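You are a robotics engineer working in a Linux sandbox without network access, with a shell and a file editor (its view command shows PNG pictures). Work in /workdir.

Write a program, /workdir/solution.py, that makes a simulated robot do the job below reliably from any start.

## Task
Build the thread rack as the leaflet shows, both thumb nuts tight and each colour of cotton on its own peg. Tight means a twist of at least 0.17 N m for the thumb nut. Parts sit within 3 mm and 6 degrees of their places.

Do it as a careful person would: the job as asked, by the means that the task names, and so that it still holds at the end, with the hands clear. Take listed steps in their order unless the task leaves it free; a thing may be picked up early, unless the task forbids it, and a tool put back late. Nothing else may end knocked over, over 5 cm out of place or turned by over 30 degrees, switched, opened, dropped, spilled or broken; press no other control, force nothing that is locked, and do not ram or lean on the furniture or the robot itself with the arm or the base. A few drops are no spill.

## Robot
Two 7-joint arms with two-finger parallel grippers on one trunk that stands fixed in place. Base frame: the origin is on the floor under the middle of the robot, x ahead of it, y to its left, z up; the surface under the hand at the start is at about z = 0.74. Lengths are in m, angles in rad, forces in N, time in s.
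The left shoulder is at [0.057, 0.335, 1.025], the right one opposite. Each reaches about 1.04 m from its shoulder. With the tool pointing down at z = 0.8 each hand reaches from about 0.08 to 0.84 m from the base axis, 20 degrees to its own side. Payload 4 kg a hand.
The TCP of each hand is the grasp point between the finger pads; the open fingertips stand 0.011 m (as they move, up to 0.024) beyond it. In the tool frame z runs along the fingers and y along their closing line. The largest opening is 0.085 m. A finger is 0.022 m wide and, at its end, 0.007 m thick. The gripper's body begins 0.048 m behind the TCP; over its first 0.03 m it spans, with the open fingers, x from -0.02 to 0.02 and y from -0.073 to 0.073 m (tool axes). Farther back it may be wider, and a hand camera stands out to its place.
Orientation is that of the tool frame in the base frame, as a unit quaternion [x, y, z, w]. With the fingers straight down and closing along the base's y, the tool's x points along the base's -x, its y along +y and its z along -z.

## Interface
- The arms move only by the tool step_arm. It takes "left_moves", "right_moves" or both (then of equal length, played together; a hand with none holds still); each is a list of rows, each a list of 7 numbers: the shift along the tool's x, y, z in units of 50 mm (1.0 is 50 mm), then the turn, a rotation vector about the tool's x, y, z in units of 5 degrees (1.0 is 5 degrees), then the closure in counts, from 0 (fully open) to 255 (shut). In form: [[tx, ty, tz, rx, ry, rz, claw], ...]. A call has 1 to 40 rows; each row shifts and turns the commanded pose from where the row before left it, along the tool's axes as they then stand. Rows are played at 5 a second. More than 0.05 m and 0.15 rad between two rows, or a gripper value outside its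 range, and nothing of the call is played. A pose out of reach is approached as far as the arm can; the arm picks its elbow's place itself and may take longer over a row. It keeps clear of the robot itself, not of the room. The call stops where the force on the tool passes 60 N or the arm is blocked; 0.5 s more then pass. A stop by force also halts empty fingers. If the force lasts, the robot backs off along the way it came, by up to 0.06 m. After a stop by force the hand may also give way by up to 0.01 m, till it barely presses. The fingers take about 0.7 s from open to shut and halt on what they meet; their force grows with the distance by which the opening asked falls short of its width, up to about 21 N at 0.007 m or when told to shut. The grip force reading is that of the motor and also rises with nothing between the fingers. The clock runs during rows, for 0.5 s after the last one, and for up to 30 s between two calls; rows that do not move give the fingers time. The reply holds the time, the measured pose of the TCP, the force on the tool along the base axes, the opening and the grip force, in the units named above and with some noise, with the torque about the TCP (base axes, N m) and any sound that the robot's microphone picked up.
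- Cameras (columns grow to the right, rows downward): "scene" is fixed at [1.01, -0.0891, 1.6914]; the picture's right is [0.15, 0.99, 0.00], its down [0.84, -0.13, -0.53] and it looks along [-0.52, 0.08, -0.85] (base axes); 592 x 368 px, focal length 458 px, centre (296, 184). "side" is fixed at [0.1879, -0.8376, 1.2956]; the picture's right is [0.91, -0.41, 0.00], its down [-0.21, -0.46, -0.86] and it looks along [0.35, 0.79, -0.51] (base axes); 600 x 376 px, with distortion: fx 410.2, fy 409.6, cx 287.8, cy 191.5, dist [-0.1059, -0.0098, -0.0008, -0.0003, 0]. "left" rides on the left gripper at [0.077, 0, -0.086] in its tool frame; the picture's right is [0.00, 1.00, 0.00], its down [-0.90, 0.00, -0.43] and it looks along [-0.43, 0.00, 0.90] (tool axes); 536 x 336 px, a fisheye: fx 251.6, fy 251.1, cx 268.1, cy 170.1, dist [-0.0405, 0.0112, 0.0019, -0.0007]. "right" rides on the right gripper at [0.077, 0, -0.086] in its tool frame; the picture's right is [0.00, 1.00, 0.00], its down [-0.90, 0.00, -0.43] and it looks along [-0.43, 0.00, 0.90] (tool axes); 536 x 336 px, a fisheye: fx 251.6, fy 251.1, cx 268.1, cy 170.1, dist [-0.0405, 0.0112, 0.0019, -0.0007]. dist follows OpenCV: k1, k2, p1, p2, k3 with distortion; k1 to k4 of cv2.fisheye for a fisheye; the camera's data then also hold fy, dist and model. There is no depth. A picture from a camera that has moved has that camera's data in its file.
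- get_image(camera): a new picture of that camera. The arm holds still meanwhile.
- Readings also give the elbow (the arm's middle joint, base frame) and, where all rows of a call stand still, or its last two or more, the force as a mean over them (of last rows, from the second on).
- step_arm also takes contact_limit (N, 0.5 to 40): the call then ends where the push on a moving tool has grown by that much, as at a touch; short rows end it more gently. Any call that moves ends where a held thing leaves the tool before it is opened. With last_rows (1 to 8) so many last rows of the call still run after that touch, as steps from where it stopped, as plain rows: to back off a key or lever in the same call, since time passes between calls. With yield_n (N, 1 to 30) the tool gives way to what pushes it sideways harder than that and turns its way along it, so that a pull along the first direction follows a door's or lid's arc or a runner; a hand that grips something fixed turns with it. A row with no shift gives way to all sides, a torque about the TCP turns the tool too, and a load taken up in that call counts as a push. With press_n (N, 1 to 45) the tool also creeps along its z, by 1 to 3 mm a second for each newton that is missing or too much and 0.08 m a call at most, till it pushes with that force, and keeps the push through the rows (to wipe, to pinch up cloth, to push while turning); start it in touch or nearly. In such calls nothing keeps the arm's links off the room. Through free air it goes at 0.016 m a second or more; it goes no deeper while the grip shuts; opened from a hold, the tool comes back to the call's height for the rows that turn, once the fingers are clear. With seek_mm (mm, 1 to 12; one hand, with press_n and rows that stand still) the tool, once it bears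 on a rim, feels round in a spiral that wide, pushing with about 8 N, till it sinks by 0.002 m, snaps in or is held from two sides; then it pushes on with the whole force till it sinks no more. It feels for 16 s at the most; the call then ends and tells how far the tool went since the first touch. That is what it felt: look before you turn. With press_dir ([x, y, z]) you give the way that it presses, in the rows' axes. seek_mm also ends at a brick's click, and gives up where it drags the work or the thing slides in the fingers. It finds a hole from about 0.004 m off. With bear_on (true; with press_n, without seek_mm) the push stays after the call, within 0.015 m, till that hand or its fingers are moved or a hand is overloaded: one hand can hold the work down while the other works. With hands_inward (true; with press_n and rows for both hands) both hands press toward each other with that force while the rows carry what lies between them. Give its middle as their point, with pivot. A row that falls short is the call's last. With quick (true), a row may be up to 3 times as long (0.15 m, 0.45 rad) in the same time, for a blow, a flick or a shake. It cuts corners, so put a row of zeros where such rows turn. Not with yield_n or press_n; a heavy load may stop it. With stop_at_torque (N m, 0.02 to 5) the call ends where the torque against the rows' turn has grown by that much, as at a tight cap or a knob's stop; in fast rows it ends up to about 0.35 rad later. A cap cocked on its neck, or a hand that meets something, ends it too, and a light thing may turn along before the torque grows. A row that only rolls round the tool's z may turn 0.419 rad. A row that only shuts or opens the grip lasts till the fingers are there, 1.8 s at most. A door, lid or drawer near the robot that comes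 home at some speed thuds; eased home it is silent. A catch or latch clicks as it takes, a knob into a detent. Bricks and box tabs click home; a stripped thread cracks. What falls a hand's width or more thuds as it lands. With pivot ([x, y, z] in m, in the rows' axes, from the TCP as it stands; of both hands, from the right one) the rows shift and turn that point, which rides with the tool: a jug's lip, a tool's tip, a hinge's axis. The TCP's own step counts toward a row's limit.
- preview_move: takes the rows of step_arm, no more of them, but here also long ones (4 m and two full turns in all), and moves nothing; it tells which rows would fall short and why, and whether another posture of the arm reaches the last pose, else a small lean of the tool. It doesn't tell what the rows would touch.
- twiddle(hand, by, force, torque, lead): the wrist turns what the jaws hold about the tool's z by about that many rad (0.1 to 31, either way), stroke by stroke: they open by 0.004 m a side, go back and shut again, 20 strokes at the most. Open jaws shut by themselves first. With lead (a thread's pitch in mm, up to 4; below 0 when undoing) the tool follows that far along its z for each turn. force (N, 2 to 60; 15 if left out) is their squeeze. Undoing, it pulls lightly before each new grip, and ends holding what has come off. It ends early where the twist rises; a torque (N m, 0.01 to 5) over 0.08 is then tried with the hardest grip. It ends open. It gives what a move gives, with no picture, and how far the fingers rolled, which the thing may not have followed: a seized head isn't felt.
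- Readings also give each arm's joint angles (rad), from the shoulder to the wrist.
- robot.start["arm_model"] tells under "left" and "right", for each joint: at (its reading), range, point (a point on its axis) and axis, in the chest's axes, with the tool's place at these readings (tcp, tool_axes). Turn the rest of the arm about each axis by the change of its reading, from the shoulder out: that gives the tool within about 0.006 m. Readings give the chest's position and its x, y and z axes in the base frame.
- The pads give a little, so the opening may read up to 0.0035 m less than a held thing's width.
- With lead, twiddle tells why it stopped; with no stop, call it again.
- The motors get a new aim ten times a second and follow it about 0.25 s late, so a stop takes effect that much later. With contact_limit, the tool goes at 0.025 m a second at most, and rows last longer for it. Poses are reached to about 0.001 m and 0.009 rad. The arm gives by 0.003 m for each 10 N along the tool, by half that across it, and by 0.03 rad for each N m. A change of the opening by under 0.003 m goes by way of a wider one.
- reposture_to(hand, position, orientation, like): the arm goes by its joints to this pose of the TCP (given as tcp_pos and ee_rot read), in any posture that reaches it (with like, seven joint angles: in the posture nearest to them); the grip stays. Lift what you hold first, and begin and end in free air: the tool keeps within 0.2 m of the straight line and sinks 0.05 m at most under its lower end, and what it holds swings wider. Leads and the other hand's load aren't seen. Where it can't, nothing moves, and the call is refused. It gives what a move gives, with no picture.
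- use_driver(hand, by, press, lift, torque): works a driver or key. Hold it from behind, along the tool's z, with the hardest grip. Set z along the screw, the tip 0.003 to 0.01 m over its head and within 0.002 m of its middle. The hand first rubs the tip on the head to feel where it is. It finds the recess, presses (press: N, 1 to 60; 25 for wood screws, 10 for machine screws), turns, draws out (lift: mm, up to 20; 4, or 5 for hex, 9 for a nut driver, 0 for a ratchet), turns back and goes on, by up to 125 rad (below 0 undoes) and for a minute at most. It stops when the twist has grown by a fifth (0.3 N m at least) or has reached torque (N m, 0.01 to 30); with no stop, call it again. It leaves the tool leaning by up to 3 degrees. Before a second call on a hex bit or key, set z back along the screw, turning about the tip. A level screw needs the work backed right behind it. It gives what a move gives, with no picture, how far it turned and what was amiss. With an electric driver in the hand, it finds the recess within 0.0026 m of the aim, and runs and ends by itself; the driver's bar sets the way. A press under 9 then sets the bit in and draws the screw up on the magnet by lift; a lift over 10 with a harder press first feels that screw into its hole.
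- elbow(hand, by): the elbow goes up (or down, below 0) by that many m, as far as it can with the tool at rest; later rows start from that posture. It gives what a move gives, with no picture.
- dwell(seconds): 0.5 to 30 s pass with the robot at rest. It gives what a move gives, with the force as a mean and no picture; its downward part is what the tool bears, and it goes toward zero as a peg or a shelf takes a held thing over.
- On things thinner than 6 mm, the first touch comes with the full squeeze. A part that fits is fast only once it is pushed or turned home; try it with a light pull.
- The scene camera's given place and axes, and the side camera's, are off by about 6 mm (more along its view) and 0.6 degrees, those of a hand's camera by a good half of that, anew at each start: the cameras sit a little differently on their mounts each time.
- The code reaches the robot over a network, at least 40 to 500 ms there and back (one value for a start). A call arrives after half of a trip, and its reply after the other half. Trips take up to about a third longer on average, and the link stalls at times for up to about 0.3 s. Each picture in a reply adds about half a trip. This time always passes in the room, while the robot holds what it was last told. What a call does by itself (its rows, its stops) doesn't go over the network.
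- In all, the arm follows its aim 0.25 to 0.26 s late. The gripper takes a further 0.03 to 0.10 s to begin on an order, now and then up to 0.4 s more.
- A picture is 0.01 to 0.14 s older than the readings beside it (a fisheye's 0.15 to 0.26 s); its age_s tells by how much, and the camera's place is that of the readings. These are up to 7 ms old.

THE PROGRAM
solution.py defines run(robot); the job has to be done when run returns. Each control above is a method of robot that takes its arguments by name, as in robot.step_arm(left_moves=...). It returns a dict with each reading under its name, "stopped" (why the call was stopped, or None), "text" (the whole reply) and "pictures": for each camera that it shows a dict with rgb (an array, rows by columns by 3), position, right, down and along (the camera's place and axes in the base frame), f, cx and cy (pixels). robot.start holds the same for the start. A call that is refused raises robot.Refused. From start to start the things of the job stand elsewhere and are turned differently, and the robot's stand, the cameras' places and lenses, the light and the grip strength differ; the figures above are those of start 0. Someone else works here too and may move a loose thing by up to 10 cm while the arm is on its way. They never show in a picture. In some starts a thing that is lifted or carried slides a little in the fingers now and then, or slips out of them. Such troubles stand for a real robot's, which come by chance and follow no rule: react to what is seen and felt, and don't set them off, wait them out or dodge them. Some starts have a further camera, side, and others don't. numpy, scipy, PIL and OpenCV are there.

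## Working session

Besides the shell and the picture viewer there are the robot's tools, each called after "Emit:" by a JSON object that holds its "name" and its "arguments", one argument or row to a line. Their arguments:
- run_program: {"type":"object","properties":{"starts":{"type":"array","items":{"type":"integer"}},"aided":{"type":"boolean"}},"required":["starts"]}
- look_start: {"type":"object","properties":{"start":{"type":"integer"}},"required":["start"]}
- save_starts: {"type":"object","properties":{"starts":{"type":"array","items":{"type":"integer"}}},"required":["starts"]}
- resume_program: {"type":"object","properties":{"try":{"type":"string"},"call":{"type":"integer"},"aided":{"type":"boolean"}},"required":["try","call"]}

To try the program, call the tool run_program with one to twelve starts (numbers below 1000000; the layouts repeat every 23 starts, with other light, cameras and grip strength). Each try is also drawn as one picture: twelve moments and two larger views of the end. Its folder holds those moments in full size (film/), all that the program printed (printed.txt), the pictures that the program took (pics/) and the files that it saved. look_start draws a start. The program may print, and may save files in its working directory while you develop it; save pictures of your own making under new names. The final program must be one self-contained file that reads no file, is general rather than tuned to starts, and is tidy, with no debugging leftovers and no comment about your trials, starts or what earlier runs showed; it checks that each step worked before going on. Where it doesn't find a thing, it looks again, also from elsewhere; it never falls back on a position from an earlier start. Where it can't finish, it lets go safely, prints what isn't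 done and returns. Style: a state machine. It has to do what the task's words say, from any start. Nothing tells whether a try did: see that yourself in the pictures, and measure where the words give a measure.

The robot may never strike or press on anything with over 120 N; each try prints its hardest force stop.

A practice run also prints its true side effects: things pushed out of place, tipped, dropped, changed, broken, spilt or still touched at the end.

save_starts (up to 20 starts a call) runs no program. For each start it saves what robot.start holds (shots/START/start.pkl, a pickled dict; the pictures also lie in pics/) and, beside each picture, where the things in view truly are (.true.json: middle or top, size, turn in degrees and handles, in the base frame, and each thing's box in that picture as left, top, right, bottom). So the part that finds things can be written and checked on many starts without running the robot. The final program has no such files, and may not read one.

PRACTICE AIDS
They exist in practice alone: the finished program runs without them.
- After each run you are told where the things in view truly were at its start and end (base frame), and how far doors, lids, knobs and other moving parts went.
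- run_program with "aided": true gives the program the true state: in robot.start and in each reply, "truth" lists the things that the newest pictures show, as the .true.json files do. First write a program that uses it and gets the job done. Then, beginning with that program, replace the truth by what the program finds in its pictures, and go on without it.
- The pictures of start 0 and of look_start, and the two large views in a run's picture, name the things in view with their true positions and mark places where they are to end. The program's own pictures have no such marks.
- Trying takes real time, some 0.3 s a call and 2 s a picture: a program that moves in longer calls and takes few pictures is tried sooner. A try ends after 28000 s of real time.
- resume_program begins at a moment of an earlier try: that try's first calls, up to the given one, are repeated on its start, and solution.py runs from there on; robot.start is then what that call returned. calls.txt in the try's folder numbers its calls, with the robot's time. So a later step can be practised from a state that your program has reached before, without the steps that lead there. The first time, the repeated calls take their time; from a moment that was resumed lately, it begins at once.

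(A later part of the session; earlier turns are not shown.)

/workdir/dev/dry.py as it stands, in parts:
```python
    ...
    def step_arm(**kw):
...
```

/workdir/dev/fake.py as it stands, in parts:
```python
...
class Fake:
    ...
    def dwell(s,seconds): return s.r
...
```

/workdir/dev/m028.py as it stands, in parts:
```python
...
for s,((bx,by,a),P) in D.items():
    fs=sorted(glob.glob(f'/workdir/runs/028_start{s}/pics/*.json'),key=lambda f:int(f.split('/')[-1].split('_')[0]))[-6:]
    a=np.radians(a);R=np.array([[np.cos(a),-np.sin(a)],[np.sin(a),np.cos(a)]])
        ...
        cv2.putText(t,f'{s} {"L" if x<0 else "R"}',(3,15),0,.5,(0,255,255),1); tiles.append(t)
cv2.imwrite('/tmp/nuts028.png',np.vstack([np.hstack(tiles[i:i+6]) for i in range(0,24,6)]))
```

Emit:
{"name": "run_program", "arguments": {
  "starts": [127,128,129,130,131,132,133,134,135,136,137]
}}

```text
start 127: the program ran to its end; ended at 1231 s after 686 calls; force stops 0; side effects: none; picture: runs/029_start127/film.png
truly, at the start (base frame, m): rack base middle [0.476, -0.411, 0.753], turned -93.0 degrees; red cotton reel middle [0.421, 0.006, 0.76], turned -47.0 degrees; orange cotton reel middle [0.356, -0.01, 0.76], turned 66.0 degrees; yellow cotton reel middle [0.262, -0.04, 0.76], turned 148.0 degrees; pink cotton reel middle [0.269, -0.176, 0.76], turned -176.0 degrees; green cotton reel middle [0.292, -0.472, 0.76], turned 46.0 degrees; teal cotton reel middle [0.616, -0.027, 0.76], turned 6.0 degrees; blue cotton reel middle [0.46, -0.167, 0.776], turned -69.0 degrees; purple cotton reel middle [0.616, -0.351, 0.76], turned 161.0 degrees; white cotton reel middle [0.288, -0.396, 0.76], turned -39.0 degrees; grey cotton reel middle [0.586, -0.228, 0.776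], turned 92.0 degrees; brown cotton reel middle [0.631, -0.113, 0.753], turned -91.0 degrees; black cotton reel middle [0.388, -0.158, 0.776], turned -130.0 degrees; dark tie bar middle [0.5, -0.145, 0.761], turned -90.0 degrees; stepped side middle [0.526, -0.713, 0.836], turned 173.0 degrees; stepped side middle [0.582, -0.72, 0.836], turned 173.0 degrees
truly, at the end (base frame, m): rack base middle [0.476, -0.411, 0.753], turned -93.0 degrees; red cotton reel middle [0.414, -0.342, 0.814], turned -142.0 degrees; orange cotton reel middle [0.411, -0.386, 0.814], turned -28.0 degrees; yellow cotton reel middle [0.409, -0.43, 0.814], turned 130.0 degrees; pink cotton reel middle [0.406, -0.474, 0.814], turned 31.0 degrees; green cotton reel middle [0.466, -0.345, 0.842], turned 70.0 degrees; teal cotton reel middle [0.464, -0.389, 0.842], turned -12.0 degrees; blue cotton reel middle [0.462, -0.433, 0.842], turned -82.0 degrees; purple cotton reel middle [0.459, -0.476, 0.842], turned -111.0 degrees; white cotton reel middle [0.517, -0.348, 0.87], turned 33.0 degrees; grey cotton reel middle [0.514, -0.392, 0.87], turned -3.0 degrees; brown cotton reel middle [0.512, -0.436, 0.87], turned -153.0 degrees; black cotton reel middle [0.51, -0.48, 0.87], turned 92.0 degrees; dark tie bar middle [0.554, -0.415, 0.917], turned 87.0 degrees; stepped side middle [0.48, -0.311, 0.842], turned -93.0 degrees; stepped side middle [0.471, -0.511, 0.842], turned -93.0 degrees
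left thumb nut: tightened with 0.34 N m
right thumb nut: tightened with 0.39 N m
The rack is built and both thumb nuts are tight.

start 128: the program ran to its end; ended at 1362 s after 765 calls; force stops 0; side effects: none; picture: runs/029_start128/film.png
truly, at the start (base frame, m): rack base middle [0.658, -0.01, 0.753], turned -39.0 degrees; red cotton reel middle [0.231, 0.155, 0.76], turned 165.0 degrees; orange cotton reel middle [0.338, 0.034, 0.76], turned -55.0 degrees; yellow cotton reel middle [0.46, -0.049, 0.76], turned 49.0 degrees; pink cotton reel middle [0.739, 0.136, 0.76], turned 68.0 degrees; green cotton reel middle [0.553, 0.344, 0.753], turned -45.0 degrees; teal cotton reel middle [0.299, 0.071, 0.76], turned -94.0 degrees; blue cotton reel middle [0.325, 0.249, 0.76], turned -140.0 degrees; purple cotton reel middle [0.542, -0.174, 0.76], turned 61.0 degrees; white cotton reel middle [0.496, -0.091, 0.76], turned 155.0 degrees; grey cotton reel middle [0.653, 0.221, 0.76], turned -115.0 degrees; brown cotton reel middle [0.322, 0.13, 0.776], turned 149.0 degrees; black cotton reel middle [0.369, 0.107, 0.776], turned -135.0 degrees; dark tie bar middle [0.491, 0.216, 0.761], turned -45.0 degrees; stepped side middle [0.91, -0.181, 0.836], turned -138.0 degrees; stepped side middle [0.953, -0.143, 0.836], turned -138.0 degrees
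truly, at the end (base frame, m): rack base middle [0.658, -0.01, 0.753], turned -39.0 degrees; red cotton reel middle [0.566, -0.02, 0.814], turned 62.0 degrees; orange cotton reel middle [0.6, -0.047, 0.814], turned -61.0 degrees; yellow cotton reel middle [0.633, -0.075, 0.814], turned 70.0 degrees; pink cotton reel middle [0.668, -0.103, 0.814], turned 149.0 degrees; green cotton reel middle [0.599, 0.021, 0.842], turned -116.0 degrees; teal cotton reel middle [0.632, -0.007, 0.842], turned -91.0 degrees; blue cotton reel middle [0.666, -0.034, 0.842], turned 135.0 degrees; purple cotton reel middle [0.701, -0.062, 0.842], turned 22.0 degrees; white cotton reel middle [0.632, 0.06, 0.87], turned -94.0 degrees; grey cotton reel middle [0.666, 0.033, 0.87], turned 162.0 degrees; brown cotton reel middle [0.699, 0.006, 0.87], turned 69.0 degrees; black cotton reel middle [0.733, -0.021, 0.87], turned 177.0 degrees; dark tie bar middle [0.707, 0.05, 0.917], turned -39.0 degrees; stepped side middle [0.58, 0.053, 0.842], turned -39.0 degrees; stepped side middle [0.735, -0.073, 0.842], turned -39.0 degrees
left thumb nut: tightened with 0.33 N m
right thumb nut: tightened with 0.28 N m
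The rack is built and both thumb nuts are tight.

start 129: the program ran to its end; ended at 1386 s after 696 calls; force stops 0; side effects: none; picture: runs/029_start129/film.png
truly, at the start (base frame, m): rack base middle [0.653, 0.133, 0.753], turned -43.0 degrees; red cotton reel middle [0.738, 0.24, 0.76], turned 116.0 degrees; orange cotton reel middle [0.314, 0.195, 0.76], turned 21.0 degrees; yellow cotton reel middle [0.568, 0.448, 0.76], turned 92.0 degrees; pink cotton reel middle [0.689, 0.316, 0.76], turned -162.0 degrees; green cotton reel middle [0.648, 0.356, 0.76], turned -40.0 degrees; teal cotton reel middle [0.513, 0.501, 0.76], turned 10.0 degrees; blue cotton reel middle [0.421, 0.268, 0.776], turned -81.0 degrees; purple cotton reel middle [0.586, -0.015, 0.76], turned -28.0 degrees; white cotton reel middle [0.321, 0.392, 0.76], turned 30.0 degrees; grey cotton reel middle [0.466, 0.317, 0.776], turned -25.0 degrees; brown cotton reel middle [0.276, 0.349, 0.76], turned -12.0 degrees; black cotton reel middle [0.462, 0.479, 0.776], turned 177.0 degrees; dark tie bar middle [0.491, 0.357, 0.761], turned -45.0 degrees; stepped side middle [0.94, -0.032, 0.836], turned -132.0 degrees; stepped side middle [0.978, 0.01, 0.836], turned -132.0 degrees
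truly, at the end (base frame, m): rack base middle [0.653, 0.133, 0.753], turned -43.0 degrees; red cotton reel middle [0.56, 0.131, 0.814], turned -122.0 degrees; orange cotton reel middle [0.593, 0.1, 0.814], turned -115.0 degrees; yellow cotton reel middle [0.624, 0.071, 0.814], turned 91.0 degrees; pink cotton reel middle [0.657, 0.04, 0.814], turned -59.0 degrees; green cotton reel middle [0.596, 0.167, 0.842], turned -6.0 degrees; teal cotton reel middle [0.628, 0.137, 0.842], turned 10.0 degrees; blue cotton reel middle [0.659, 0.107, 0.842], turned 40.0 degrees; purple cotton reel middle [0.692, 0.078, 0.842], turned -14.0 degrees; white cotton reel middle [0.632, 0.205, 0.87], turned 149.0 degrees; grey cotton reel middle [0.664, 0.175, 0.87], turned -131.0 degrees; brown cotton reel middle [0.695, 0.145, 0.87], turned 169.0 degrees; black cotton reel middle [0.728, 0.116, 0.87], turned 41.0 degrees; dark tie bar middle [0.708, 0.19, 0.917], turned -43.0 degrees; stepped side middle [0.58, 0.202, 0.842], turned -43.0 degrees; stepped side middle [0.726, 0.065, 0.842], turned -43.0 degrees
left thumb nut: tightened with 0.31 N m
right thumb nut: tightened with 0.39 N m
The rack is built and both thumb nuts are tight.

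start 130: the program ran to its end; ended at 1352 s after 752 calls; force stops 0; side effects: none; picture: runs/029_start130/film.png
truly, at the start (base frame, m): rack base middle [0.654, 0.05, 0.753], turned -46.0 degrees; red cotton reel middle [0.762, 0.149, 0.76], turned 120.0 degrees; orange cotton reel middle [0.269, 0.27, 0.76], turned -160.0 degrees; yellow cotton reel middle [0.278, 0.163, 0.76], turned -68.0 degrees; pink cotton reel middle [0.373, 0.38, 0.76], turned 98.0 degrees; green cotton reel middle [0.46, 0.016, 0.76], turned 20.0 degrees; teal cotton reel middle [0.303, 0.301, 0.76], turned 118.0 degrees; blue cotton reel middle [0.352, 0.215, 0.776], turned -106.0 degrees; purple cotton reel middle [0.495, 0.175, 0.776], turned -144.0 degrees; white cotton reel middle [0.549, 0.422, 0.76], turned 16.0 degrees; grey cotton reel middle [0.368, 0.089, 0.76], turned -58.0 degrees; brown cotton reel middle [0.421, 0.044, 0.76], turned -110.0 degrees; black cotton reel middle [0.472, 0.392, 0.776], turned -45.0 degrees; dark tie bar middle [0.491, 0.286, 0.761], turned -45.0 degrees; stepped side middle [0.91, -0.124, 0.836], turned -137.0 degrees; stepped side middle [0.952, -0.086, 0.836], turned -137.0 degrees
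truly, at the end (base frame, m): rack base middle [0.654, 0.05, 0.753], turned -46.0 degrees; red cotton reel middle [0.561, 0.052, 0.814], turned -180.0 degrees; orange cotton reel middle [0.592, 0.019, 0.814], turned 115.0 degrees; yellow cotton reel middle [0.621, -0.012, 0.814], turned -85.0 degrees; pink cotton reel middle [0.653, -0.044, 0.814], turned 55.0 degrees; green cotton reel middle [0.598, 0.087, 0.842], turned 95.0 degrees; teal cotton reel middle [0.629, 0.055, 0.842], turned 34.0 degrees; blue cotton reel middle [0.658, 0.024, 0.842], turned -92.0 degrees; purple cotton reel middle [0.689, -0.008, 0.842], turned -114.0 degrees; white cotton reel middle [0.636, 0.123, 0.87], turned -59.0 degrees; grey cotton reel middle [0.667, 0.091, 0.87], turned 27.0 degrees; brown cotton reel middle [0.697, 0.061, 0.87], turned -34.0 degrees; black cotton reel middle [0.727, 0.029, 0.87], turned 180.0 degrees; dark tie bar middle [0.709, 0.104, 0.917], turned -45.0 degrees; stepped side middle [0.723, -0.022, 0.842], turned -46.0 degrees; stepped side middle [0.584, 0.121, 0.842], turned -46.0 degrees
left thumb nut: tightened with 0.25 N m
right thumb nut: tightened with 0.27 N m
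The rack is built and both thumb nuts are tight.

start 131: the program ran to its end; ended at 1566 s after 840 calls; force stops 0; side effects: none; picture: runs/029_start131/film.png
truly, at the start (base frame, m): rack base middle [0.708, 0.117, 0.753], turned -41.0 degrees; red cotton reel middle [0.368, 0.355, 0.76], turned 80.0 degrees; orange cotton reel middle [0.444, 0.093, 0.76], turned 154.0 degrees; yellow cotton reel middle [0.545, 0.03, 0.76], turned -52.0 degrees; pink cotton reel middle [0.529, 0.291, 0.776], turned 121.0 degrees; green cotton reel middle [0.524, 0.177, 0.776], turned -166.0 degrees; teal cotton reel middle [0.398, 0.204, 0.776], turned 138.0 degrees; blue cotton reel middle [0.339, 0.188, 0.76], turned -60.0 degrees; purple cotton reel middle [0.559, -0.023, 0.76], turned 149.0 degrees; white cotton reel middle [0.412, 0.411, 0.76], turned -179.0 degrees; grey cotton reel middle [0.298, 0.298, 0.76], turned -19.0 degrees; brown cotton reel middle [0.499, 0.058, 0.76], turned -141.0 degrees; black cotton reel middle [0.402, 0.291, 0.776], turned 32.0 degrees; dark tie bar middle [0.57, 0.447, 0.758], turned 9.0 degrees; stepped side middle [0.973, -0.081, 0.836], turned -141.0 degrees; stepped side middle [1.018, -0.045, 0.836], turned -141.0 degrees
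truly, at the end (base frame, m): rack base middle [0.708, 0.117, 0.753], turned -41.0 degrees; red cotton reel middle [0.616, 0.111, 0.814], turned 10.0 degrees; orange cotton reel middle [0.648, 0.082, 0.814], turned -23.0 degrees; yellow cotton reel middle [0.682, 0.054, 0.814], turned 102.0 degrees; pink cotton reel middle [0.716, 0.025, 0.814], turned 81.0 degrees; green cotton reel middle [0.651, 0.151, 0.842], turned -118.0 degrees; teal cotton reel middle [0.683, 0.122, 0.842], turned -126.0 degrees; blue cotton reel middle [0.716, 0.092, 0.842], turned 121.0 degrees; purple cotton reel middle [0.75, 0.064, 0.842], turned 122.0 degrees; white cotton reel middle [0.685, 0.189, 0.87], turned 153.0 degrees; grey cotton reel middle [0.718, 0.16, 0.87], turned 130.0 degrees; brown cotton reel middle [0.751, 0.132, 0.87], turned 133.0 degrees; black cotton reel middle [0.784, 0.103, 0.87], turned -85.0 degrees; dark tie bar middle [0.76, 0.175, 0.917], turned -41.0 degrees; stepped side middle [0.633, 0.183, 0.842], turned -41.0 degrees; stepped side middle [0.784, 0.051, 0.842], turned -41.0 degrees
left side: something is in the way under the side
left side: something is in the way under the side
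left thumb nut: tightened with 0.26 N m
right thumb nut: tightened with 0.24 N m
The rack is built and both thumb nuts are tight.

start 132: the program ran to its end; ended at 1613 s after 800 calls; force stops 0; side effects: none; picture: runs/029_start132/film.png
truly, at the start (base frame, m): rack base middle [0.411, -0.383, 0.753], turned -88.0 degrees; red cotton reel middle [0.216, 0.032, 0.76], turned 154.0 degrees; orange cotton reel middle [0.216, -0.192, 0.76], turned 20.0 degrees; yellow cotton reel middle [0.582, -0.249, 0.753], turned 8.0 degrees; pink cotton reel middle [0.308, -0.149, 0.776], turned -40.0 degrees; green cotton reel middle [0.221, -0.252, 0.76], turned -20.0 degrees; teal cotton reel middle [0.407, -0.207, 0.776], turned 74.0 degrees; blue cotton reel middle [0.2, -0.019, 0.753], turned -88.0 degrees; purple cotton reel middle [0.492, 0.016, 0.776], turned -142.0 degrees; white cotton reel middle [0.367, 0.047, 0.76], turned 35.0 degrees; grey cotton reel middle [0.565, 0.01, 0.76], turned 97.0 degrees; brown cotton reel middle [0.561, -0.039, 0.76], turned -135.0 degrees; black cotton reel middle [0.271, -0.272, 0.76], turned 178.0 degrees; dark tie bar middle [0.45, -0.095, 0.761], turned -90.0 degrees; stepped side middle [0.469, -0.707, 0.836], turned 164.0 degrees; stepped side middle [0.524, -0.723, 0.836], turned 164.0 degrees
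truly, at the end (base frame, m): rack base middle [0.411, -0.383, 0.753], turned -88.0 degrees; red cotton reel middle [0.345, -0.321, 0.814], turned 157.0 degrees; orange cotton reel middle [0.346, -0.364, 0.814], turned -17.0 degrees; yellow cotton reel middle [0.348, -0.408, 0.814], turned -23.0 degrees; pink cotton reel middle [0.349, -0.452, 0.814], turned -82.0 degrees; green cotton reel middle [0.397, -0.318, 0.842], turned 78.0 degrees; teal cotton reel middle [0.398, -0.363, 0.842], turned 31.0 degrees; blue cotton reel middle [0.399, -0.405, 0.842], turned -95.0 degrees; purple cotton reel middle [0.4, -0.45, 0.842], turned -61.0 degrees; white cotton reel middle [0.447, -0.317, 0.87], turned 8.0 degrees; grey cotton reel middle [0.448, -0.361, 0.87], turned 34.0 degrees; brown cotton reel middle [0.45, -0.405, 0.87], turned 138.0 degrees; black cotton reel middle [0.452, -0.449, 0.87], turned -96.0 degrees; dark tie bar middle [0.49, -0.381, 0.917], turned 92.0 degrees; stepped side middle [0.409, -0.284, 0.842], turned -88.0 degrees; stepped side middle [0.415, -0.483, 0.842], turned -88.0 degrees
left side: the side is out of place
purple reel: the right hand was stopped on its way: stopped in row 9 (right hand): the held thing left the tool; the commanded pose is now the measured one
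left thumb nut: tightened with 0.28 N m
right thumb nut: tightened with 0.31 N m
The rack is built and both thumb nuts are tight.

start 133: the program ran to its end; ended at 1333 s after 738 calls; force stops 0; side effects: none; picture: runs/029_start133/film.png
truly, at the start (base frame, m): rack base middle [0.455, -0.42, 0.753], turned -90.0 degrees; red cotton reel middle [0.4, -0.18, 0.776], turned 61.0 degrees; orange cotton reel middle [0.315, -0.081, 0.776], turned 112.0 degrees; yellow cotton reel middle [0.547, -0.012, 0.76], turned 180.0 degrees; pink cotton reel middle [0.309, -0.005, 0.76], turned -142.0 degrees; green cotton reel middle [0.301, -0.445, 0.76], turned 152.0 degrees; teal cotton reel middle [0.622, -0.046, 0.753], turned -90.0 degrees; blue cotton reel middle [0.296, -0.284, 0.76], turned 44.0 degrees; purple cotton reel middle [0.408, -0.011, 0.76], turned -44.0 degrees; white cotton reel middle [0.319, -0.359, 0.76], turned 110.0 degrees; grey cotton reel middle [0.606, -0.278, 0.76], turned 42.0 degrees; brown cotton reel middle [0.272, -0.148, 0.76], turned -66.0 degrees; black cotton reel middle [0.344, -0.179, 0.776], turned -83.0 degrees; dark tie bar middle [0.5, -0.145, 0.761], turned -90.0 degrees; stepped side middle [0.513, -0.688, 0.836], turned -178.0 degrees; stepped side middle [0.57, -0.686, 0.836], turned -178.0 degrees
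truly, at the end (base frame, m): rack base middle [0.455, -0.42, 0.753], turned -90.0 degrees; red cotton reel middle [0.39, -0.355, 0.814], turned 75.0 degrees; orange cotton reel middle [0.39, -0.399, 0.814], turned 35.0 degrees; yellow cotton reel middle [0.391, -0.442, 0.814], turned 90.0 degrees; pink cotton reel middle [0.39, -0.486, 0.814], turned 119.0 degrees; green cotton reel middle [0.442, -0.355, 0.842], turned -163.0 degrees; teal cotton reel middle [0.442, -0.398, 0.842], turned 63.0 degrees; blue cotton reel middle [0.441, -0.442, 0.842], turned -4.0 degrees; purple cotton reel middle [0.441, -0.486, 0.842], turned -8.0 degrees; white cotton reel middle [0.494, -0.355, 0.87], turned 123.0 degrees; grey cotton reel middle [0.494, -0.399, 0.87], turned 12.0 degrees; brown cotton reel middle [0.493, -0.443, 0.87], turned -144.0 degrees; black cotton reel middle [0.494, -0.487, 0.87], turned -132.0 degrees; dark tie bar middle [0.533, -0.42, 0.917], turned 90.0 degrees; stepped side middle [0.455, -0.319, 0.842], turned -90.0 degrees; stepped side middle [0.456, -0.52, 0.842], turned -90.0 degrees
middle rail: the rail did not come up
purple reel: the right hand was stopped on its way: stopped in row 10 (right hand): the held thing left the tool; the commanded pose is now the measured one
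left thumb nut: tightened with 0.31 N m
right thumb nut: tightened with 0.28 N m
The rack is built and both thumb nuts are tight.

start 134: the program ran to its end; ended at 1695 s after 816 calls; force stops 0; side effects: none; picture: runs/029_start134/film.png
truly, at the start (base frame, m): rack base middle [0.46, -0.43, 0.753], turned -91.0 degrees; red cotton reel middle [0.391, -0.286, 0.762], turned -120.0 degrees; orange cotton reel middle [0.277, -0.37, 0.76], turned 51.0 degrees; yellow cotton reel middle [0.44, -0.2, 0.776], turned 89.0 degrees; pink cotton reel middle [0.628, -0.105, 0.76], turned -157.0 degrees; green cotton reel middle [0.397, -0.131, 0.776], turned 8.0 degrees; teal cotton reel middle [0.624, -0.03, 0.76], turned 65.0 degrees; blue cotton reel middle [0.553, -0.004, 0.76], turned -102.0 degrees; purple cotton reel middle [0.314, -0.311, 0.76], turned -144.0 degrees; white cotton reel middle [0.614, -0.335, 0.76], turned 66.0 degrees; grey cotton reel middle [0.556, -0.287, 0.753], turned -10.0 degrees; brown cotton reel middle [0.326, -0.262, 0.776], turned -46.0 degrees; black cotton reel middle [0.39, 0.004, 0.76], turned -62.0 degrees; dark tie bar middle [0.5, -0.145, 0.761], turned -90.0 degrees; stepped side middle [0.522, -0.747, 0.836], turned -175.0 degrees; stepped side middle [0.579, -0.742, 0.836], turned -175.0 degrees
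truly, at the end (base frame, m): rack base middle [0.46, -0.43, 0.753], turned -91.0 degrees; red cotton reel middle [0.397, -0.363, 0.814], turned -67.0 degrees; orange cotton reel middle [0.396, -0.406, 0.814], turned 127.0 degrees; yellow cotton reel middle [0.395, -0.45, 0.814], turned 12.0 degrees; pink cotton reel middle [0.393, -0.494, 0.814], turned 178.0 degrees; green cotton reel middle [0.449, -0.364, 0.842], turned 51.0 degrees; teal cotton reel middle [0.448, -0.408, 0.842], turned 46.0 degrees; blue cotton reel middle [0.447, -0.451, 0.842], turned 166.0 degrees; purple cotton reel middle [0.446, -0.496, 0.842], turned -162.0 degrees; white cotton reel middle [0.501, -0.366, 0.87], turned 78.0 degrees; grey cotton reel middle [0.5, -0.41, 0.87], turned 53.0 degrees; brown cotton reel middle [0.498, -0.453, 0.87], turned 161.0 degrees; black cotton reel middle [0.498, -0.497, 0.87], turned 146.0 degrees; dark tie bar middle [0.539, -0.432, 0.917], turned 89.0 degrees; stepped side middle [0.462, -0.33, 0.842], turned -91.0 degrees; stepped side middle [0.458, -0.53, 0.842], turned -91.0 degrees
top rail: the rail does not sit in its place
left thumb nut: tightened with 0.31 N m
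right thumb nut: tightened with 0.32 N m
The rack is built and both thumb nuts are tight.

start 135: the program ran to its end; ended at 1583 s after 781 calls; force stops 0; side effects: none; picture: runs/029_start135/film.png
truly, at the start (base frame, m): rack base middle [0.664, 0.13, 0.753], turned -44.0 degrees; red cotton reel middle [0.587, 0.33, 0.776], turned -67.0 degrees; orange cotton reel middle [0.354, 0.419, 0.76], turned 148.0 degrees; yellow cotton reel middle [0.238, 0.298, 0.76], turned -14.0 degrees; pink cotton reel middle [0.785, 0.202, 0.76], turned 0.0 degrees; green cotton reel middle [0.501, 0.432, 0.776], turned -33.0 degrees; teal cotton reel middle [0.606, 0.425, 0.753], turned 139.0 degrees; blue cotton reel middle [0.573, 0.46, 0.76], turned -145.0 degrees; purple cotton reel middle [0.706, 0.305, 0.76], turned 176.0 degrees; white cotton reel middle [0.476, 0.193, 0.776], turned 143.0 degrees; grey cotton reel middle [0.274, 0.253, 0.76], turned 88.0 degrees; brown cotton reel middle [0.526, 0.013, 0.76], turned -126.0 degrees; black cotton reel middle [0.442, 0.146, 0.776], turned 113.0 degrees; dark tie bar middle [0.491, 0.357, 0.761], turned -45.0 degrees; stepped side middle [0.931, -0.067, 0.836], turned -139.0 degrees; stepped side middle [0.974, -0.029, 0.836], turned -139.0 degrees
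truly, at the end (base frame, m): rack base middle [0.664, 0.13, 0.753], turned -44.0 degrees; red cotton reel middle [0.57, 0.128, 0.814], turned -35.0 degrees; orange cotton reel middle [0.602, 0.097, 0.814], turned 50.0 degrees; yellow cotton reel middle [0.635, 0.067, 0.814], turned -121.0 degrees; pink cotton reel middle [0.666, 0.037, 0.814], turned 91.0 degrees; green cotton reel middle [0.608, 0.166, 0.842], turned -4.0 degrees; teal cotton reel middle [0.64, 0.135, 0.842], turned -52.0 degrees; blue cotton reel middle [0.67, 0.105, 0.842], turned 9.0 degrees; purple cotton reel middle [0.702, 0.075, 0.842], turned -62.0 degrees; white cotton reel middle [0.644, 0.202, 0.87], turned 158.0 degrees; grey cotton reel middle [0.676, 0.173, 0.87], turned -175.0 degrees; brown cotton reel middle [0.706, 0.142, 0.87], turned -65.0 degrees; black cotton reel middle [0.738, 0.112, 0.87], turned 160.0 degrees; dark tie bar middle [0.719, 0.186, 0.917], turned -44.0 degrees; stepped side middle [0.736, 0.061, 0.842], turned -44.0 degrees; stepped side middle [0.592, 0.2, 0.842], turned -44.0 degrees
left thumb nut: the left thumb nut is not tight yet
left thumb nut: tightened with 0.21 N m
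right thumb nut: the right thumb nut is not tight yet
right thumb nut: tightened with 0.22 N m
The rack is built and both thumb nuts are tight.

start 136: the program ran to its end; ended at 1251 s after 676 calls; force stops 0; side effects: none; picture: runs/029_start136/film.png
truly, at the start (base frame, m): rack base middle [0.466, -0.433, 0.753], turned -88.0 degrees; red cotton reel middle [0.468, -0.004, 0.76], turned -92.0 degrees; orange cotton reel middle [0.413, -0.292, 0.753], turned 11.0 degrees; yellow cotton reel middle [0.258, -0.201, 0.76], turned 156.0 degrees; pink cotton reel middle [0.373, -0.188, 0.776], turned 140.0 degrees; green cotton reel middle [0.542, -0.198, 0.776], turned 100.0 degrees; teal cotton reel middle [0.553, -0.011, 0.76], turned 67.0 degrees; blue cotton reel middle [0.626, -0.068, 0.76], turned 17.0 degrees; purple cotton reel middle [0.319, -0.009, 0.76], turned 162.0 degrees; white cotton reel middle [0.615, -0.422, 0.76], turned -135.0 degrees; grey cotton reel middle [0.417, -0.056, 0.776], turned -68.0 degrees; brown cotton reel middle [0.298, -0.364, 0.76], turned -163.0 degrees; black cotton reel middle [0.446, -0.153, 0.776], turned -147.0 degrees; dark tie bar middle [0.5, -0.145, 0.761], turned -90.0 degrees; stepped side middle [0.53, -0.762, 0.836], turned 178.0 degrees; stepped side middle [0.587, -0.765, 0.836], turned 178.0 degrees
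truly, at the end (base frame, m): rack base middle [0.466, -0.433, 0.753], turned -88.0 degrees; red cotton reel middle [0.398, -0.37, 0.814], turned -180.0 degrees; orange cotton reel middle [0.399, -0.415, 0.814], turned -130.0 degrees; yellow cotton reel middle [0.401, -0.458, 0.814], turned -8.0 degrees; pink cotton reel middle [0.403, -0.503, 0.814], turned 80.0 degrees; green cotton reel middle [0.449, -0.369, 0.842], turned 102.0 degrees; teal cotton reel middle [0.45, -0.412, 0.842], turned -53.0 degrees; blue cotton reel middle [0.452, -0.456, 0.842], turned 18.0 degrees; purple cotton reel middle [0.453, -0.5, 0.842], turned 73.0 degrees; white cotton reel middle [0.502, -0.367, 0.87], turned -29.0 degrees; grey cotton reel middle [0.504, -0.411, 0.87], turned -143.0 degrees; brown cotton reel middle [0.506, -0.455, 0.87], turned 108.0 degrees; black cotton reel middle [0.507, -0.499, 0.87], turned 93.0 degrees; dark tie bar middle [0.545, -0.431, 0.917], turned 93.0 degrees; stepped side middle [0.462, -0.334, 0.842], turned -88.0 degrees; stepped side middle [0.47, -0.533, 0.842], turned -88.0 degrees
left thumb nut: tightened with 0.45 N m
right thumb nut: tightened with 0.32 N m
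The rack is built and both thumb nuts are tight.

start 137: the program ran to its end; ended at 1689 s after 843 calls; force stops 0; side effects: none; picture: runs/029_start137/film.png
truly, at the start (base frame, m): rack base middle [0.689, 0.025, 0.753], turned -45.0 degrees; red cotton reel middle [0.559, -0.11, 0.76], turned -168.0 degrees; orange cotton reel middle [0.535, -0.017, 0.76], turned 178.0 degrees; yellow cotton reel middle [0.596, -0.073, 0.76], turned 37.0 degrees; pink cotton reel middle [0.666, 0.351, 0.76], turned 45.0 degrees; green cotton reel middle [0.599, 0.343, 0.76], turned -40.0 degrees; teal cotton reel middle [0.416, 0.346, 0.76], turned -88.0 degrees; blue cotton reel middle [0.309, 0.235, 0.76], turned 65.0 degrees; purple cotton reel middle [0.593, 0.123, 0.766], turned 51.0 degrees; white cotton reel middle [0.635, 0.301, 0.76], turned -6.0 degrees; grey cotton reel middle [0.432, 0.063, 0.776], turned 14.0 degrees; brown cotton reel middle [0.277, 0.199, 0.76], turned -51.0 degrees; black cotton reel middle [0.361, 0.083, 0.76], turned 150.0 degrees; dark tie bar middle [0.527, 0.251, 0.761], turned -45.0 degrees; stepped side middle [0.937, -0.143, 0.836], turned -130.0 degrees; stepped side middle [0.974, -0.099, 0.836], turned -130.0 degrees
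truly, at the end (base frame, m): rack base middle [0.689, 0.025, 0.753], turned -45.0 degrees; red cotton reel middle [0.598, 0.026, 0.814], turned -154.0 degrees; orange cotton reel middle [0.629, -0.005, 0.814], turned -152.0 degrees; yellow cotton reel middle [0.66, -0.036, 0.814], turned 22.0 degrees; pink cotton reel middle [0.691, -0.067, 0.814], turned 75.0 degrees; green cotton reel middle [0.634, 0.061, 0.842], turned -26.0 degrees; teal cotton reel middle [0.665, 0.03, 0.842], turned -173.0 degrees; blue cotton reel middle [0.696, 0.0, 0.842], turned -27.0 degrees; purple cotton reel middle [0.728, -0.031, 0.842], turned 134.0 degrees; white cotton reel middle [0.67, 0.097, 0.87], turned 9.0 degrees; grey cotton reel middle [0.702, 0.066, 0.87], turned -61.0 degrees; brown cotton reel middle [0.732, 0.036, 0.87], turned -135.0 degrees; black cotton reel middle [0.764, 0.006, 0.87], turned -150.0 degrees; dark tie bar middle [0.744, 0.08, 0.917], turned -45.0 degrees; stepped side middle [0.619, 0.096, 0.842], turned -45.0 degrees; stepped side middle [0.76, -0.046, 0.842], turned -45.0 degrees
left thumb nut: tightened with 0.32 N m
right thumb nut: the right thumb nut is not tight yet
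right thumb nut: the right thumb nut turns without getting tight
right thumb nut: tightened with 0.32 N m
The rack is built and both thumb nuts are tight.
```

```bash
cd /workdir; cp /tmp/solution_029.py /workdir/dev/final_029.py; cd dev; cat > v029.py <<'EOF'
import numpy as np
D={
127:((.476,-.411,-93),[(.414,-.342),(.411,-.386),(.409,-.43),(.406,-.474),(.466,-.345),(.464,-.389),(.462,-.433),(.459,-.476),(.517,-.348),(.514,-.392),(.512,-.436),(.51,-.48),(.554,-.415),(.48,-.311),(.471,-.511)]),
128:((.658,-.01,-39),[(.566,-.02),(.6,-.047),(.633,-.075),(.668,-.103),(.599,.021),(.632,-.007),(.666,-.034),(.701,-.062),(.632,.06),(.666,.033),(.699,.006),(.733,-.021),(.707,.05),(.58,.053),(.735,-.073)]),
129:((.653,.133,-43),[(.56,.131),(.593,.1),(.624,.071),(.657,.04),(.596,.167),(.628,.137),(.659,.107),(.692,.078),(.632,.205),(.664,.175),(.695,.145),(.728,.116),(.708,.19),(.58,.202),(.726,.065)]),
130:((.654,.05,-46),[(.561,.052),(.592,.019),(.621,-.012),(.653,-.044),(.598,.087),(.629,.055),(.658,.024),(.689,-.008),(.636,.123),(.667,.091),(.697,.061),(.727,.029),(.709,.104),(.584,.121),(.723,-.022)]),
131:((.708,.117,-41),[(.616,.111),(.648,.082),(.682,.054),(.716,.025),(.651,.151),(.683,.122),(.716,.092),(.75,.064),(.685,.189),(.718,.16),(.751,.132),(.784,.103),(.76,.175),(.633,.183),(.784,.051)]),
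132:((.411,-.383,-88),[(.345,-.321),(.346,-.364),(.348,-.408),(.349,-.452),(.397,-.318),(.398,-.363),(.399,-.405),(.4,-.45),(.447,-.317),(.448,-.361),(.45,-.405),(.452,-.449),(.49,-.381),(.409,-.284),(.415,-.483)]),
133:((.455,-.42,-90),[(.39,-.355),(.39,-.399),(.391,-.442),(.39,-.486),(.442,-.355),(.442,-.398),(.441,-.442),(.441,-.486),(.494,-.355),(.494,-.399),(.493,-.443),(.494,-.487),(.533,-.42),(.455,-.319),(.456,-.52)]),
134:((.46,-.43,-91),[(.397,-.363),(.396,-.406),(.395,-.45),(.393,-.494),(.449,-.364),(.448,-.408),(.447,-.451),(.446,-.496),(.501,-.366),(.5,-.41),(.498,-.453),(.498,-.497),(.539,-.432),(.462,-.33),(.458,-.53)]),
135:((.664,.13,-44),[(.57,.128),(.602,.097),(.635,.067),(.666,.037),(.608,.166),(.64,.135),(.67,.105),(.702,.075),(.644,.202),(.676,.173),(.706,.142),(.738,.112),(.719,.186),(.592,.2),(.736,.061)]),
136:((.466,-.433,-88),[(.398,-.37),(.399,-.415),(.401,-.458),(.403,-.503),(.449,-.369),(.45,-.412),(.452,-.456),(.453,-.5),(.502,-.367),(.504,-.411),(.506,-.455),(.507,-.499),(.545,-.431),(.462,-.334),(.47,-.533)]),
137:((.689,.025,-45),[(.598,.026),(.629,-.005),(.66,-.036),(.691,-.067),(.634,.061),(.665,.03),(.696,0),(.728,-.031),(.67,.097),(.702,.066),(.732,.036),(.764,.006),(.744,.08),(.619,.096),(.76,-.046)])}
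G=np.array([(x,y) for y in (-66,-14,38) for x in (-66,-22,22,66)]+[(0,78),(-100,0),(100,0)],float)
for s,((bx,by,a),P) in D.items():
    a=np.radians(a);R=np.array([[np.cos(a),-np.sin(a)],[np.sin(a),np.cos(a)]])
    e=np.linalg.norm((np.array(P)-[bx,by])@R*1000-G,axis=1)
    print(s,'worst reel %.1f bar %.1f sides %.1f %.1f'%(e[:12].max(),*e[12:]))
EOF
python3 v029.py; sed -e 's/v028/v029/; s/028_start/029_start/; s/nuts028/nuts029/' -e 's/^cv2.imwrite/tiles+=[0*tiles[0]]*2\ncv2.imwrite/' m028.py > m029.py; python3 m029.py; awk '$2>1130' ../runs/029_start135/calls.txt | awk '{d=$2-p; p=$2; printf "%s:%s%.1f ", $1, ($4=="step_arm"?"":substr($4,1,3)), d}' | cut -c1-2500
```

```text
127 worst reel 1.5 bar 0.1 sides 1.2 0.3
128 worst reel 1.7 bar 0.6 sides 0.3 0.7
129 worst reel 1.6 bar 1.8 sides 0.8 0.2
130 worst reel 1.5 bar 1.1 sides 1.1 0.5
131 worst reel 2.4 bar 1.2 sides 0.6 0.7
132 worst reel 2.8 bar 1.3 sides 1.8 0.5
133 worst reel 2.0 bar 0.0 sides 1.0 1.0
134 worst reel 2.3 bar 1.2 sides 0.3 0.3
135 worst reel 1.6 bar 0.8 sides 0.5 0.5
136 worst reel 1.9 bar 1.3 sides 1.1 0.5
137 worst reel 2.5 bar 0.2 sides 0.8 0.4
601:1135.1 602:6.1 603:5.5 604:5.4 605:5.5 606:5.4 607:5.5 608:5.5 609:3.4 610:1.8 611:3.4 612:1.8 613:1.4 614:1.4 615:1.5 616:1.4 617:1.5 618:1.4 619:1.4 620:1.4 621:1.4 622:1.5 623:2.2 624:1.4 625:1.5 626:2.1 627:2.3 628:2.1 629:get0.4 630:3.1 631:2.5 632:1.6 633:2.8 634:1.7 635:1.4 636:1.5 637:1.5 638:1.5 639:1.5 640:1.6 641:1.4 642:1.4 643:1.5 644:1.4 645:1.6 646:1.4 647:1.5 648:1.2 649:2.3 650:3.4 651:elb3.1 652:1.2 653:1.4 654:get0.3 655:3.0 656:1.4 657:1.3 658:2.3 659:get0.4 660:2.9 661:2.6 662:1.2 663:1.2 664:get0.3 665:2.4 666:get0.4 667:2.2 668:2.7 669:get0.3 670:2.0 671:3.5 672:get0.2 673:2.5 674:1.2 675:2.3 676:get0.3 677:3.0 678:1.7 679:1.2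 680:get0.3 681:3.0 682:1.4 683:4.1 684:4.2 685:4.1 686:4.2 687:4.1 688:4.3 689:4.1 690:4.2 691:4.1 692:4.4 693:4.9 694:5.0 695:4.0 696:4.2 697:4.1 698:4.3 699:4.0 700:4.3 701:4.0 702:4.2 703:4.2 704:4.2 705:4.1 706:4.6 707:4.2 708:4.3 709:4.4 710:4.3 711:4.0 712:4.2 713:4.0 714:4.3 715:4.2 716:4.2 717:4.0 718:4.2 719:4.2 720:4.3 721:4.0 722:4.3 723:6.6 724:4.2 725:2.8 726:2.0 727:3.2 728:2.0 729:1.3 730:1.4 731:1.4 732:1.5 733:1.5 734:1.5 735:1.4 736:2.4 737:1.4 738:1.4 739:1.5 740:1.5 741:1.4 742:2.0 743:2.2 744:2.1 745:get0.3 746:3.2 747:2.0 748:1.8 749:2.1 750:1.9 751:1.8 752:1.4 753:1.5 754:1.4 755:1.4 756:1.5 757:1.4 758:1.5 759:1.4 760:1.5 761:1.4 762:3.0 763:1.4 764:1.4 765:1.5 766:1.3 767:2.3 768:2.2 769:get0.3 770:3.1 771:get0.3 772:2.2 773:1.4 774:get0.3 775:2.3 776:get0.3 777:3.0 778:get0.3 779:2.3 780:get0.4 781:8.9 
```

View /tmp/nuts029.png

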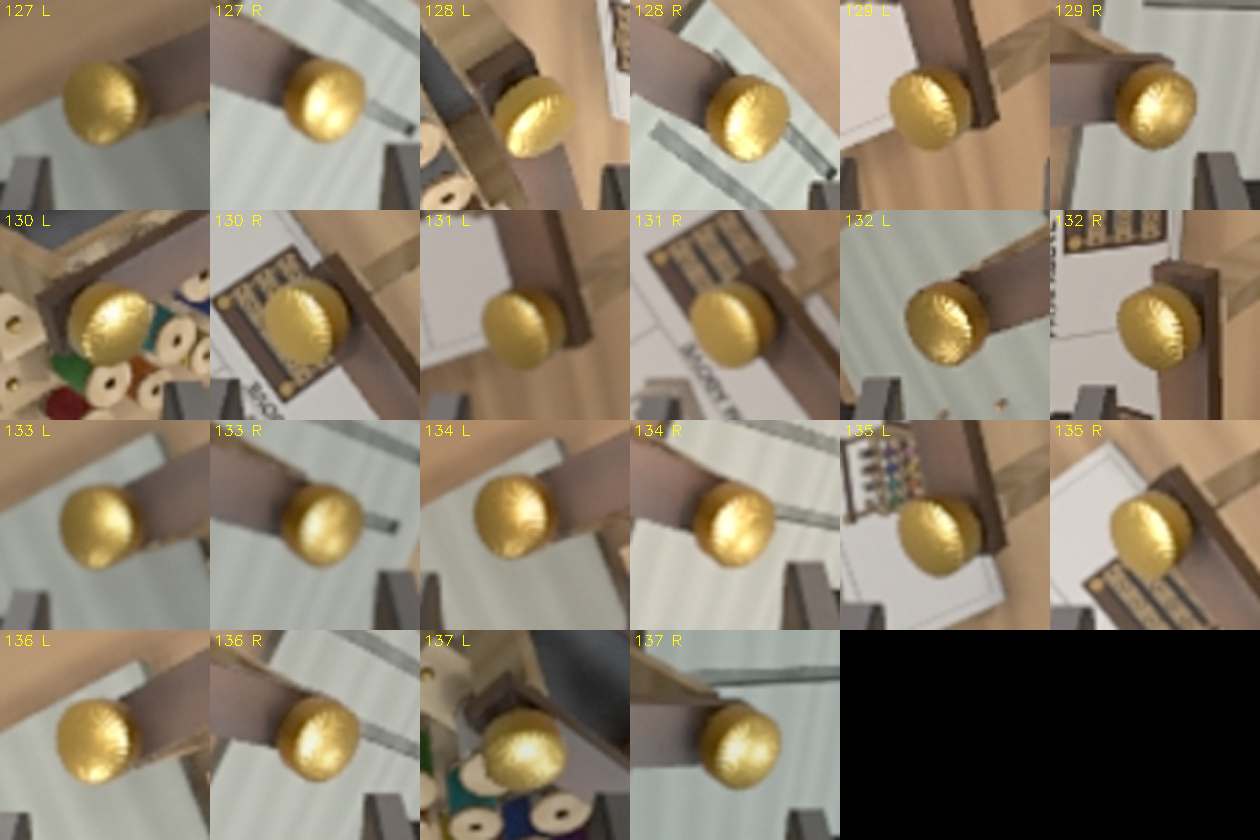

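```bash
cd /workdir; cat > dev/t31.py <<'EOF'
import numpy as np
from scipy.spatial.transform import Rotation
def run(robot):
    r=robot.start; a=np.radians(-44)
    c=np.array([.664+.1*np.cos(a)-.078*np.sin(a),.13+.1*np.sin(a)+.078*np.cos(a),.934])
    h=min(('left','right'),key=lambda h:np.linalg.norm(np.array(r[h+'_tcp_pos'])-c))
    def read(tag,n=10):
        T=[]
        for _ in range(n):
            q=robot.dwell(seconds=0.5); T.append(q[h+'_torque'])
        T=np.array(T); print(tag,'tz mean %.3f sd %.3f first %.2f'%(T[:,2].mean(),T[:,2].std(),T[0,2]),'F',q[h+'_force'],'open',q[h+'_opening'],'grip',q[h+'_grip_force']); return q
    def twist(q,deg,claw=255):
        R=Rotation.from_quat(q[h+'_ee_rot']).as_matrix(); n=max(1,int(round(abs(deg)/2)))
        ax=R.T@[0,0,-1.]*deg/n/5
        return robot.step_arm(**{h+'_moves':[[0,0,0,*ax.tolist(),claw]]*n},pivot=(R.T@(c-q[h+'_tcp_pos'])).tolist())
    print(h,np.array(r[h+'_tcp_pos'])-c, Rotation.from_quat(r[h+'_ee_rot']).as_matrix()[:,2])
    q=read('rest')
    for i in range(7):
        twist(q,2 if i<3 else 5.7); q=read('on %d'%i,8)
    robot.step_arm(**{h+'_moves':[[0]*6+[150]]}); q=read('open')
    robot.step_arm(**{h+'_moves':[[0]*6+[255]]}); q=read('shut',4)
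    for i in range(10):
        twist(q,-2); q=read('undo %d'%i,6)
EOF
cp dev/t31.py solution.py
```

```text
(no output)
```

Emit:
{"name": "resume_program", "arguments": {
  "try": "029_start135",
  "call": 751
}}

```text
start 135: the program ran to its end; ended at 1740 s after 159 calls; force stops 0; side effects: tr nut0 is still touched; picture: runs/030_start135/film.png
truly, at the start (base frame, m): rack base middle [0.664, 0.13, 0.753], turned -44.0 degrees; red cotton reel middle [0.587, 0.33, 0.776], turned -67.0 degrees; orange cotton reel middle [0.354, 0.419, 0.76], turned 148.0 degrees; yellow cotton reel middle [0.238, 0.298, 0.76], turned -14.0 degrees; pink cotton reel middle [0.785, 0.202, 0.76], turned 0.0 degrees; green cotton reel middle [0.501, 0.432, 0.776], turned -33.0 degrees; teal cotton reel middle [0.606, 0.425, 0.753], turned 139.0 degrees; blue cotton reel middle [0.573, 0.46, 0.76], turned -145.0 degrees; purple cotton reel middle [0.706, 0.305, 0.76], turned 176.0 degrees; white cotton reel middle [0.476, 0.193, 0.776], turned 143.0 degrees; grey cotton reel middle [0.274, 0.253, 0.76], turned 88.0 degrees; brown cotton reel middle [0.526, 0.013, 0.76], turned -126.0 degrees; black cotton reel middle [0.442, 0.146, 0.776], turned 113.0 degrees; dark tie bar middle [0.491, 0.357, 0.761], turned -45.0 degrees; stepped side middle [0.931, -0.067, 0.836], turned -139.0 degrees; stepped side middle [0.974, -0.029, 0.836], turned -139.0 degrees
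truly, at the end (base frame, m): rack base middle [0.664, 0.13, 0.753], turned -44.0 degrees; red cotton reel middle [0.57, 0.127, 0.814], turned -35.0 degrees; orange cotton reel middle [0.602, 0.096, 0.814], turned 50.0 degrees; yellow cotton reel middle [0.634, 0.066, 0.814], turned -121.0 degrees; pink cotton reel middle [0.665, 0.036, 0.814], turned 91.0 degrees; green cotton reel middle [0.607, 0.166, 0.842], turned -4.0 degrees; teal cotton reel middle [0.639, 0.134, 0.842], turned -52.0 degrees; blue cotton reel middle [0.67, 0.105, 0.842], turned 9.0 degrees; purple cotton reel middle [0.701, 0.074, 0.842], turned -62.0 degrees; white cotton reel middle [0.643, 0.202, 0.87], turned 158.0 degrees; grey cotton reel middle [0.675, 0.172, 0.87], turned -175.0 degrees; brown cotton reel middle [0.705, 0.142, 0.87], turned -65.0 degrees; black cotton reel middle [0.738, 0.111, 0.87], turned 160.0 degrees; dark tie bar middle [0.719, 0.186, 0.917], turned -44.0 degrees; stepped side middle [0.736, 0.06, 0.842], turned -44.0 degrees; stepped side middle [0.592, 0.2, 0.842], turned -44.0 degrees
left [-0.00411733  0.00105733  0.0152    ] [ 0.48409342 -0.12692871 -0.86576132]
rest tz mean -0.013 sd 0.029 first 0.02 F [0.1, 3.1, -0.4] open 0.0248 grip 19.4
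on 0 tz mean 0.036 sd 0.013 first 0.06 F [-2.1, 1.2, 1.7] open 0.0244 grip 20.0
on 1 tz mean 0.002 sd 0.023 first 0.02 F [-0.7, 2.9, 0.2] open 0.0244 grip 20.0
on 2 tz mean 0.048 sd 0.029 first 0.07 F [-0.9, 0.3, -0.4] open 0.0244 grip 19.9
on 3 tz mean 0.075 sd 0.018 first 0.09 F [0.6, -0.9, 0.4] open 0.0244 grip 19.7
on 4 tz mean 0.090 sd 0.021 first 0.14 F [0.3, -2.0, -0.2] open 0.0251 grip 19.9
on 5 tz mean 0.071 sd 0.028 first 0.11 F [1.7, -2.7, -0.1] open 0.0251 grip 20.2
on 6 tz mean 0.062 sd 0.016 first 0.08 F [2.9, 1.3, 0.9] open 0.0251 grip 19.9
open tz mean -0.002 sd 0.029 first -0.05 F [-0.3, 0.4, -0.2] open 0.0356 grip 0.0
shut tz mean -0.030 sd 0.012 first -0.04 F [1.8, 0.5, -0.2] open 0.0247 grip 19.8
undo 0 tz mean -0.035 sd 0.029 first -0.08 F [3.3, 0.4, 0.8] open 0.0247 grip 19.8
undo 1 tz mean -0.025 sd 0.024 first -0.06 F [3.6, -0.2, -0.2] open 0.0247 grip 20.0
undo 2 tz mean -0.035 sd 0.019 first -0.03 F [3.2, -1.0, 0.7] open 0.0247 grip 19.4
undo 3 tz mean -0.037 sd 0.023 first -0.05 F [1.4, -0.2, -0.2] open 0.0247 grip 20.3
undo 4 tz mean -0.027 sd 0.031 first -0.01 F [2.6, -1.2, -0.1] open 0.0247 grip 19.2
undo 5 tz mean -0.028 sd 0.024 first -0.01 F [1.5, -0.9, 1.1] open 0.0247 grip 19.9
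undo 6 tz mean -0.020 sd 0.015 first 0.00 F [2.1, -2.5, 0.3] open 0.0247 grip 20.1
undo 7 tz mean 0.002 sd 0.012 first 0.02 F [0.0, -0.9, 3.2] open 0.0246 grip 19.4
undo 8 tz mean -0.032 sd 0.020 first -0.06 F [-1.0, -0.7, 2.1] open 0.0246 grip 20.2
undo 9 tz mean -0.040 sd 0.020 first -0.06 F [-0.6, 0.1, 3.0] open 0.0241 grip 20.0
```

```bash
cd /workdir; cp /tmp/solution_029.py solution.py; cmp solution.py runs/029_start135/solution.py && echo "restored, same as the tried file"
```

```text
restored, same as the tried file
```

```bash
cd /workdir; grep -h "turned 0.15 None" runs/026_start77/notes.txt | cut -c1-110 | head -8; cat > dev/t32.py <<'EOF'
import numpy as np
from scipy.spatial.transform import Rotation
def run(robot):
    q=robot.start; a=np.radians(-44); h='left'
    c=np.array([.664+.1*np.cos(a)-.078*np.sin(a),.13+.1*np.sin(a)+.078*np.cos(a),.934])
    rot=lambda q:Rotation.from_quat(q[h+'_ee_rot'])
    def twist(q,rad,claw,per=0.04,**k):
        R=rot(q).as_matrix(); n=max(1,int(round(abs(rad)/per)))
        ax=R.T@[0,0,-1.]*np.degrees(rad)/n/5
        return robot.step_arm(left_moves=[[0,0,0,*ax.tolist(),claw]]*n,pivot=(R.T@(c-q[h+'_tcp_pos'])).tolist(),**k)
    first=rot(q); angle=lambda q:-(rot(q)*first.inv()).as_rotvec()[2]
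    for thr,rad in ((.17,.3),(.21,.3),(.25,.3),(.3,.3),(.12,-.2),(.17,-.2)):
        before=q[h+'_torque'][2]; a0=angle(q)
        q=twist(q,rad,255,stop_at_torque=thr)
        print('stop at',thr,'way',rad,'before',before,'turned %.3f'%(angle(q)-a0),'after',q[h+'_torque'][2],q[h+'_force'],'|',(q['stopped'] or 'no stop')[:170])
        q=robot.step_arm(left_moves=[[0]*6+[150]])
        q=twist(q,-angle(q),150,0.12)
        q=robot.step_arm(left_moves=[[0]*6+[255]])
    robot.step_arm(left_moves=[[0]*6+[150]])
EOF
cp dev/t32.py solution.py
```

```text
1112.4 c658 p227 turned 0.15 None 23.90 [-1.4 -0.5  2.7] [-2.  1.  3.] 270.02 None
1122.0 c660 p227 turned 0.15 None 24.00 [-2.2  0.7  0.7] [8. 9. 2.] 270.12 None
1132.2 c662 p227 turned 0.15 None 24.00 [-1.4  0.1  0.2] [-2. -2. -3.] 270.02 None
1141.9 c664 p227 turned 0.15 None 23.80 [-1.3 -0.5  0.4] [ 4.  5. -3.] 269.91 None
1151.8 c666 p227 turned 0.15 None 24.10 [-0.9 -1.4  0.4] [-5. -3.  5.] 270.38 None
1161.3 c668 p227 turned 0.15 None 23.90 [-2.1  0.8  1.9] [ 3.  4. -4.] 270.12 None
1170.9 c670 p227 turned 0.15 None 23.80 [-2.1 -0.1 -0.2] [-1.  0.  7.] 270.12 None
1276.7 c719 p234 turned 0.15 None 23.90 [0.  0.8 2.6] [ 2. -1. -1.] 255.13 None
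```

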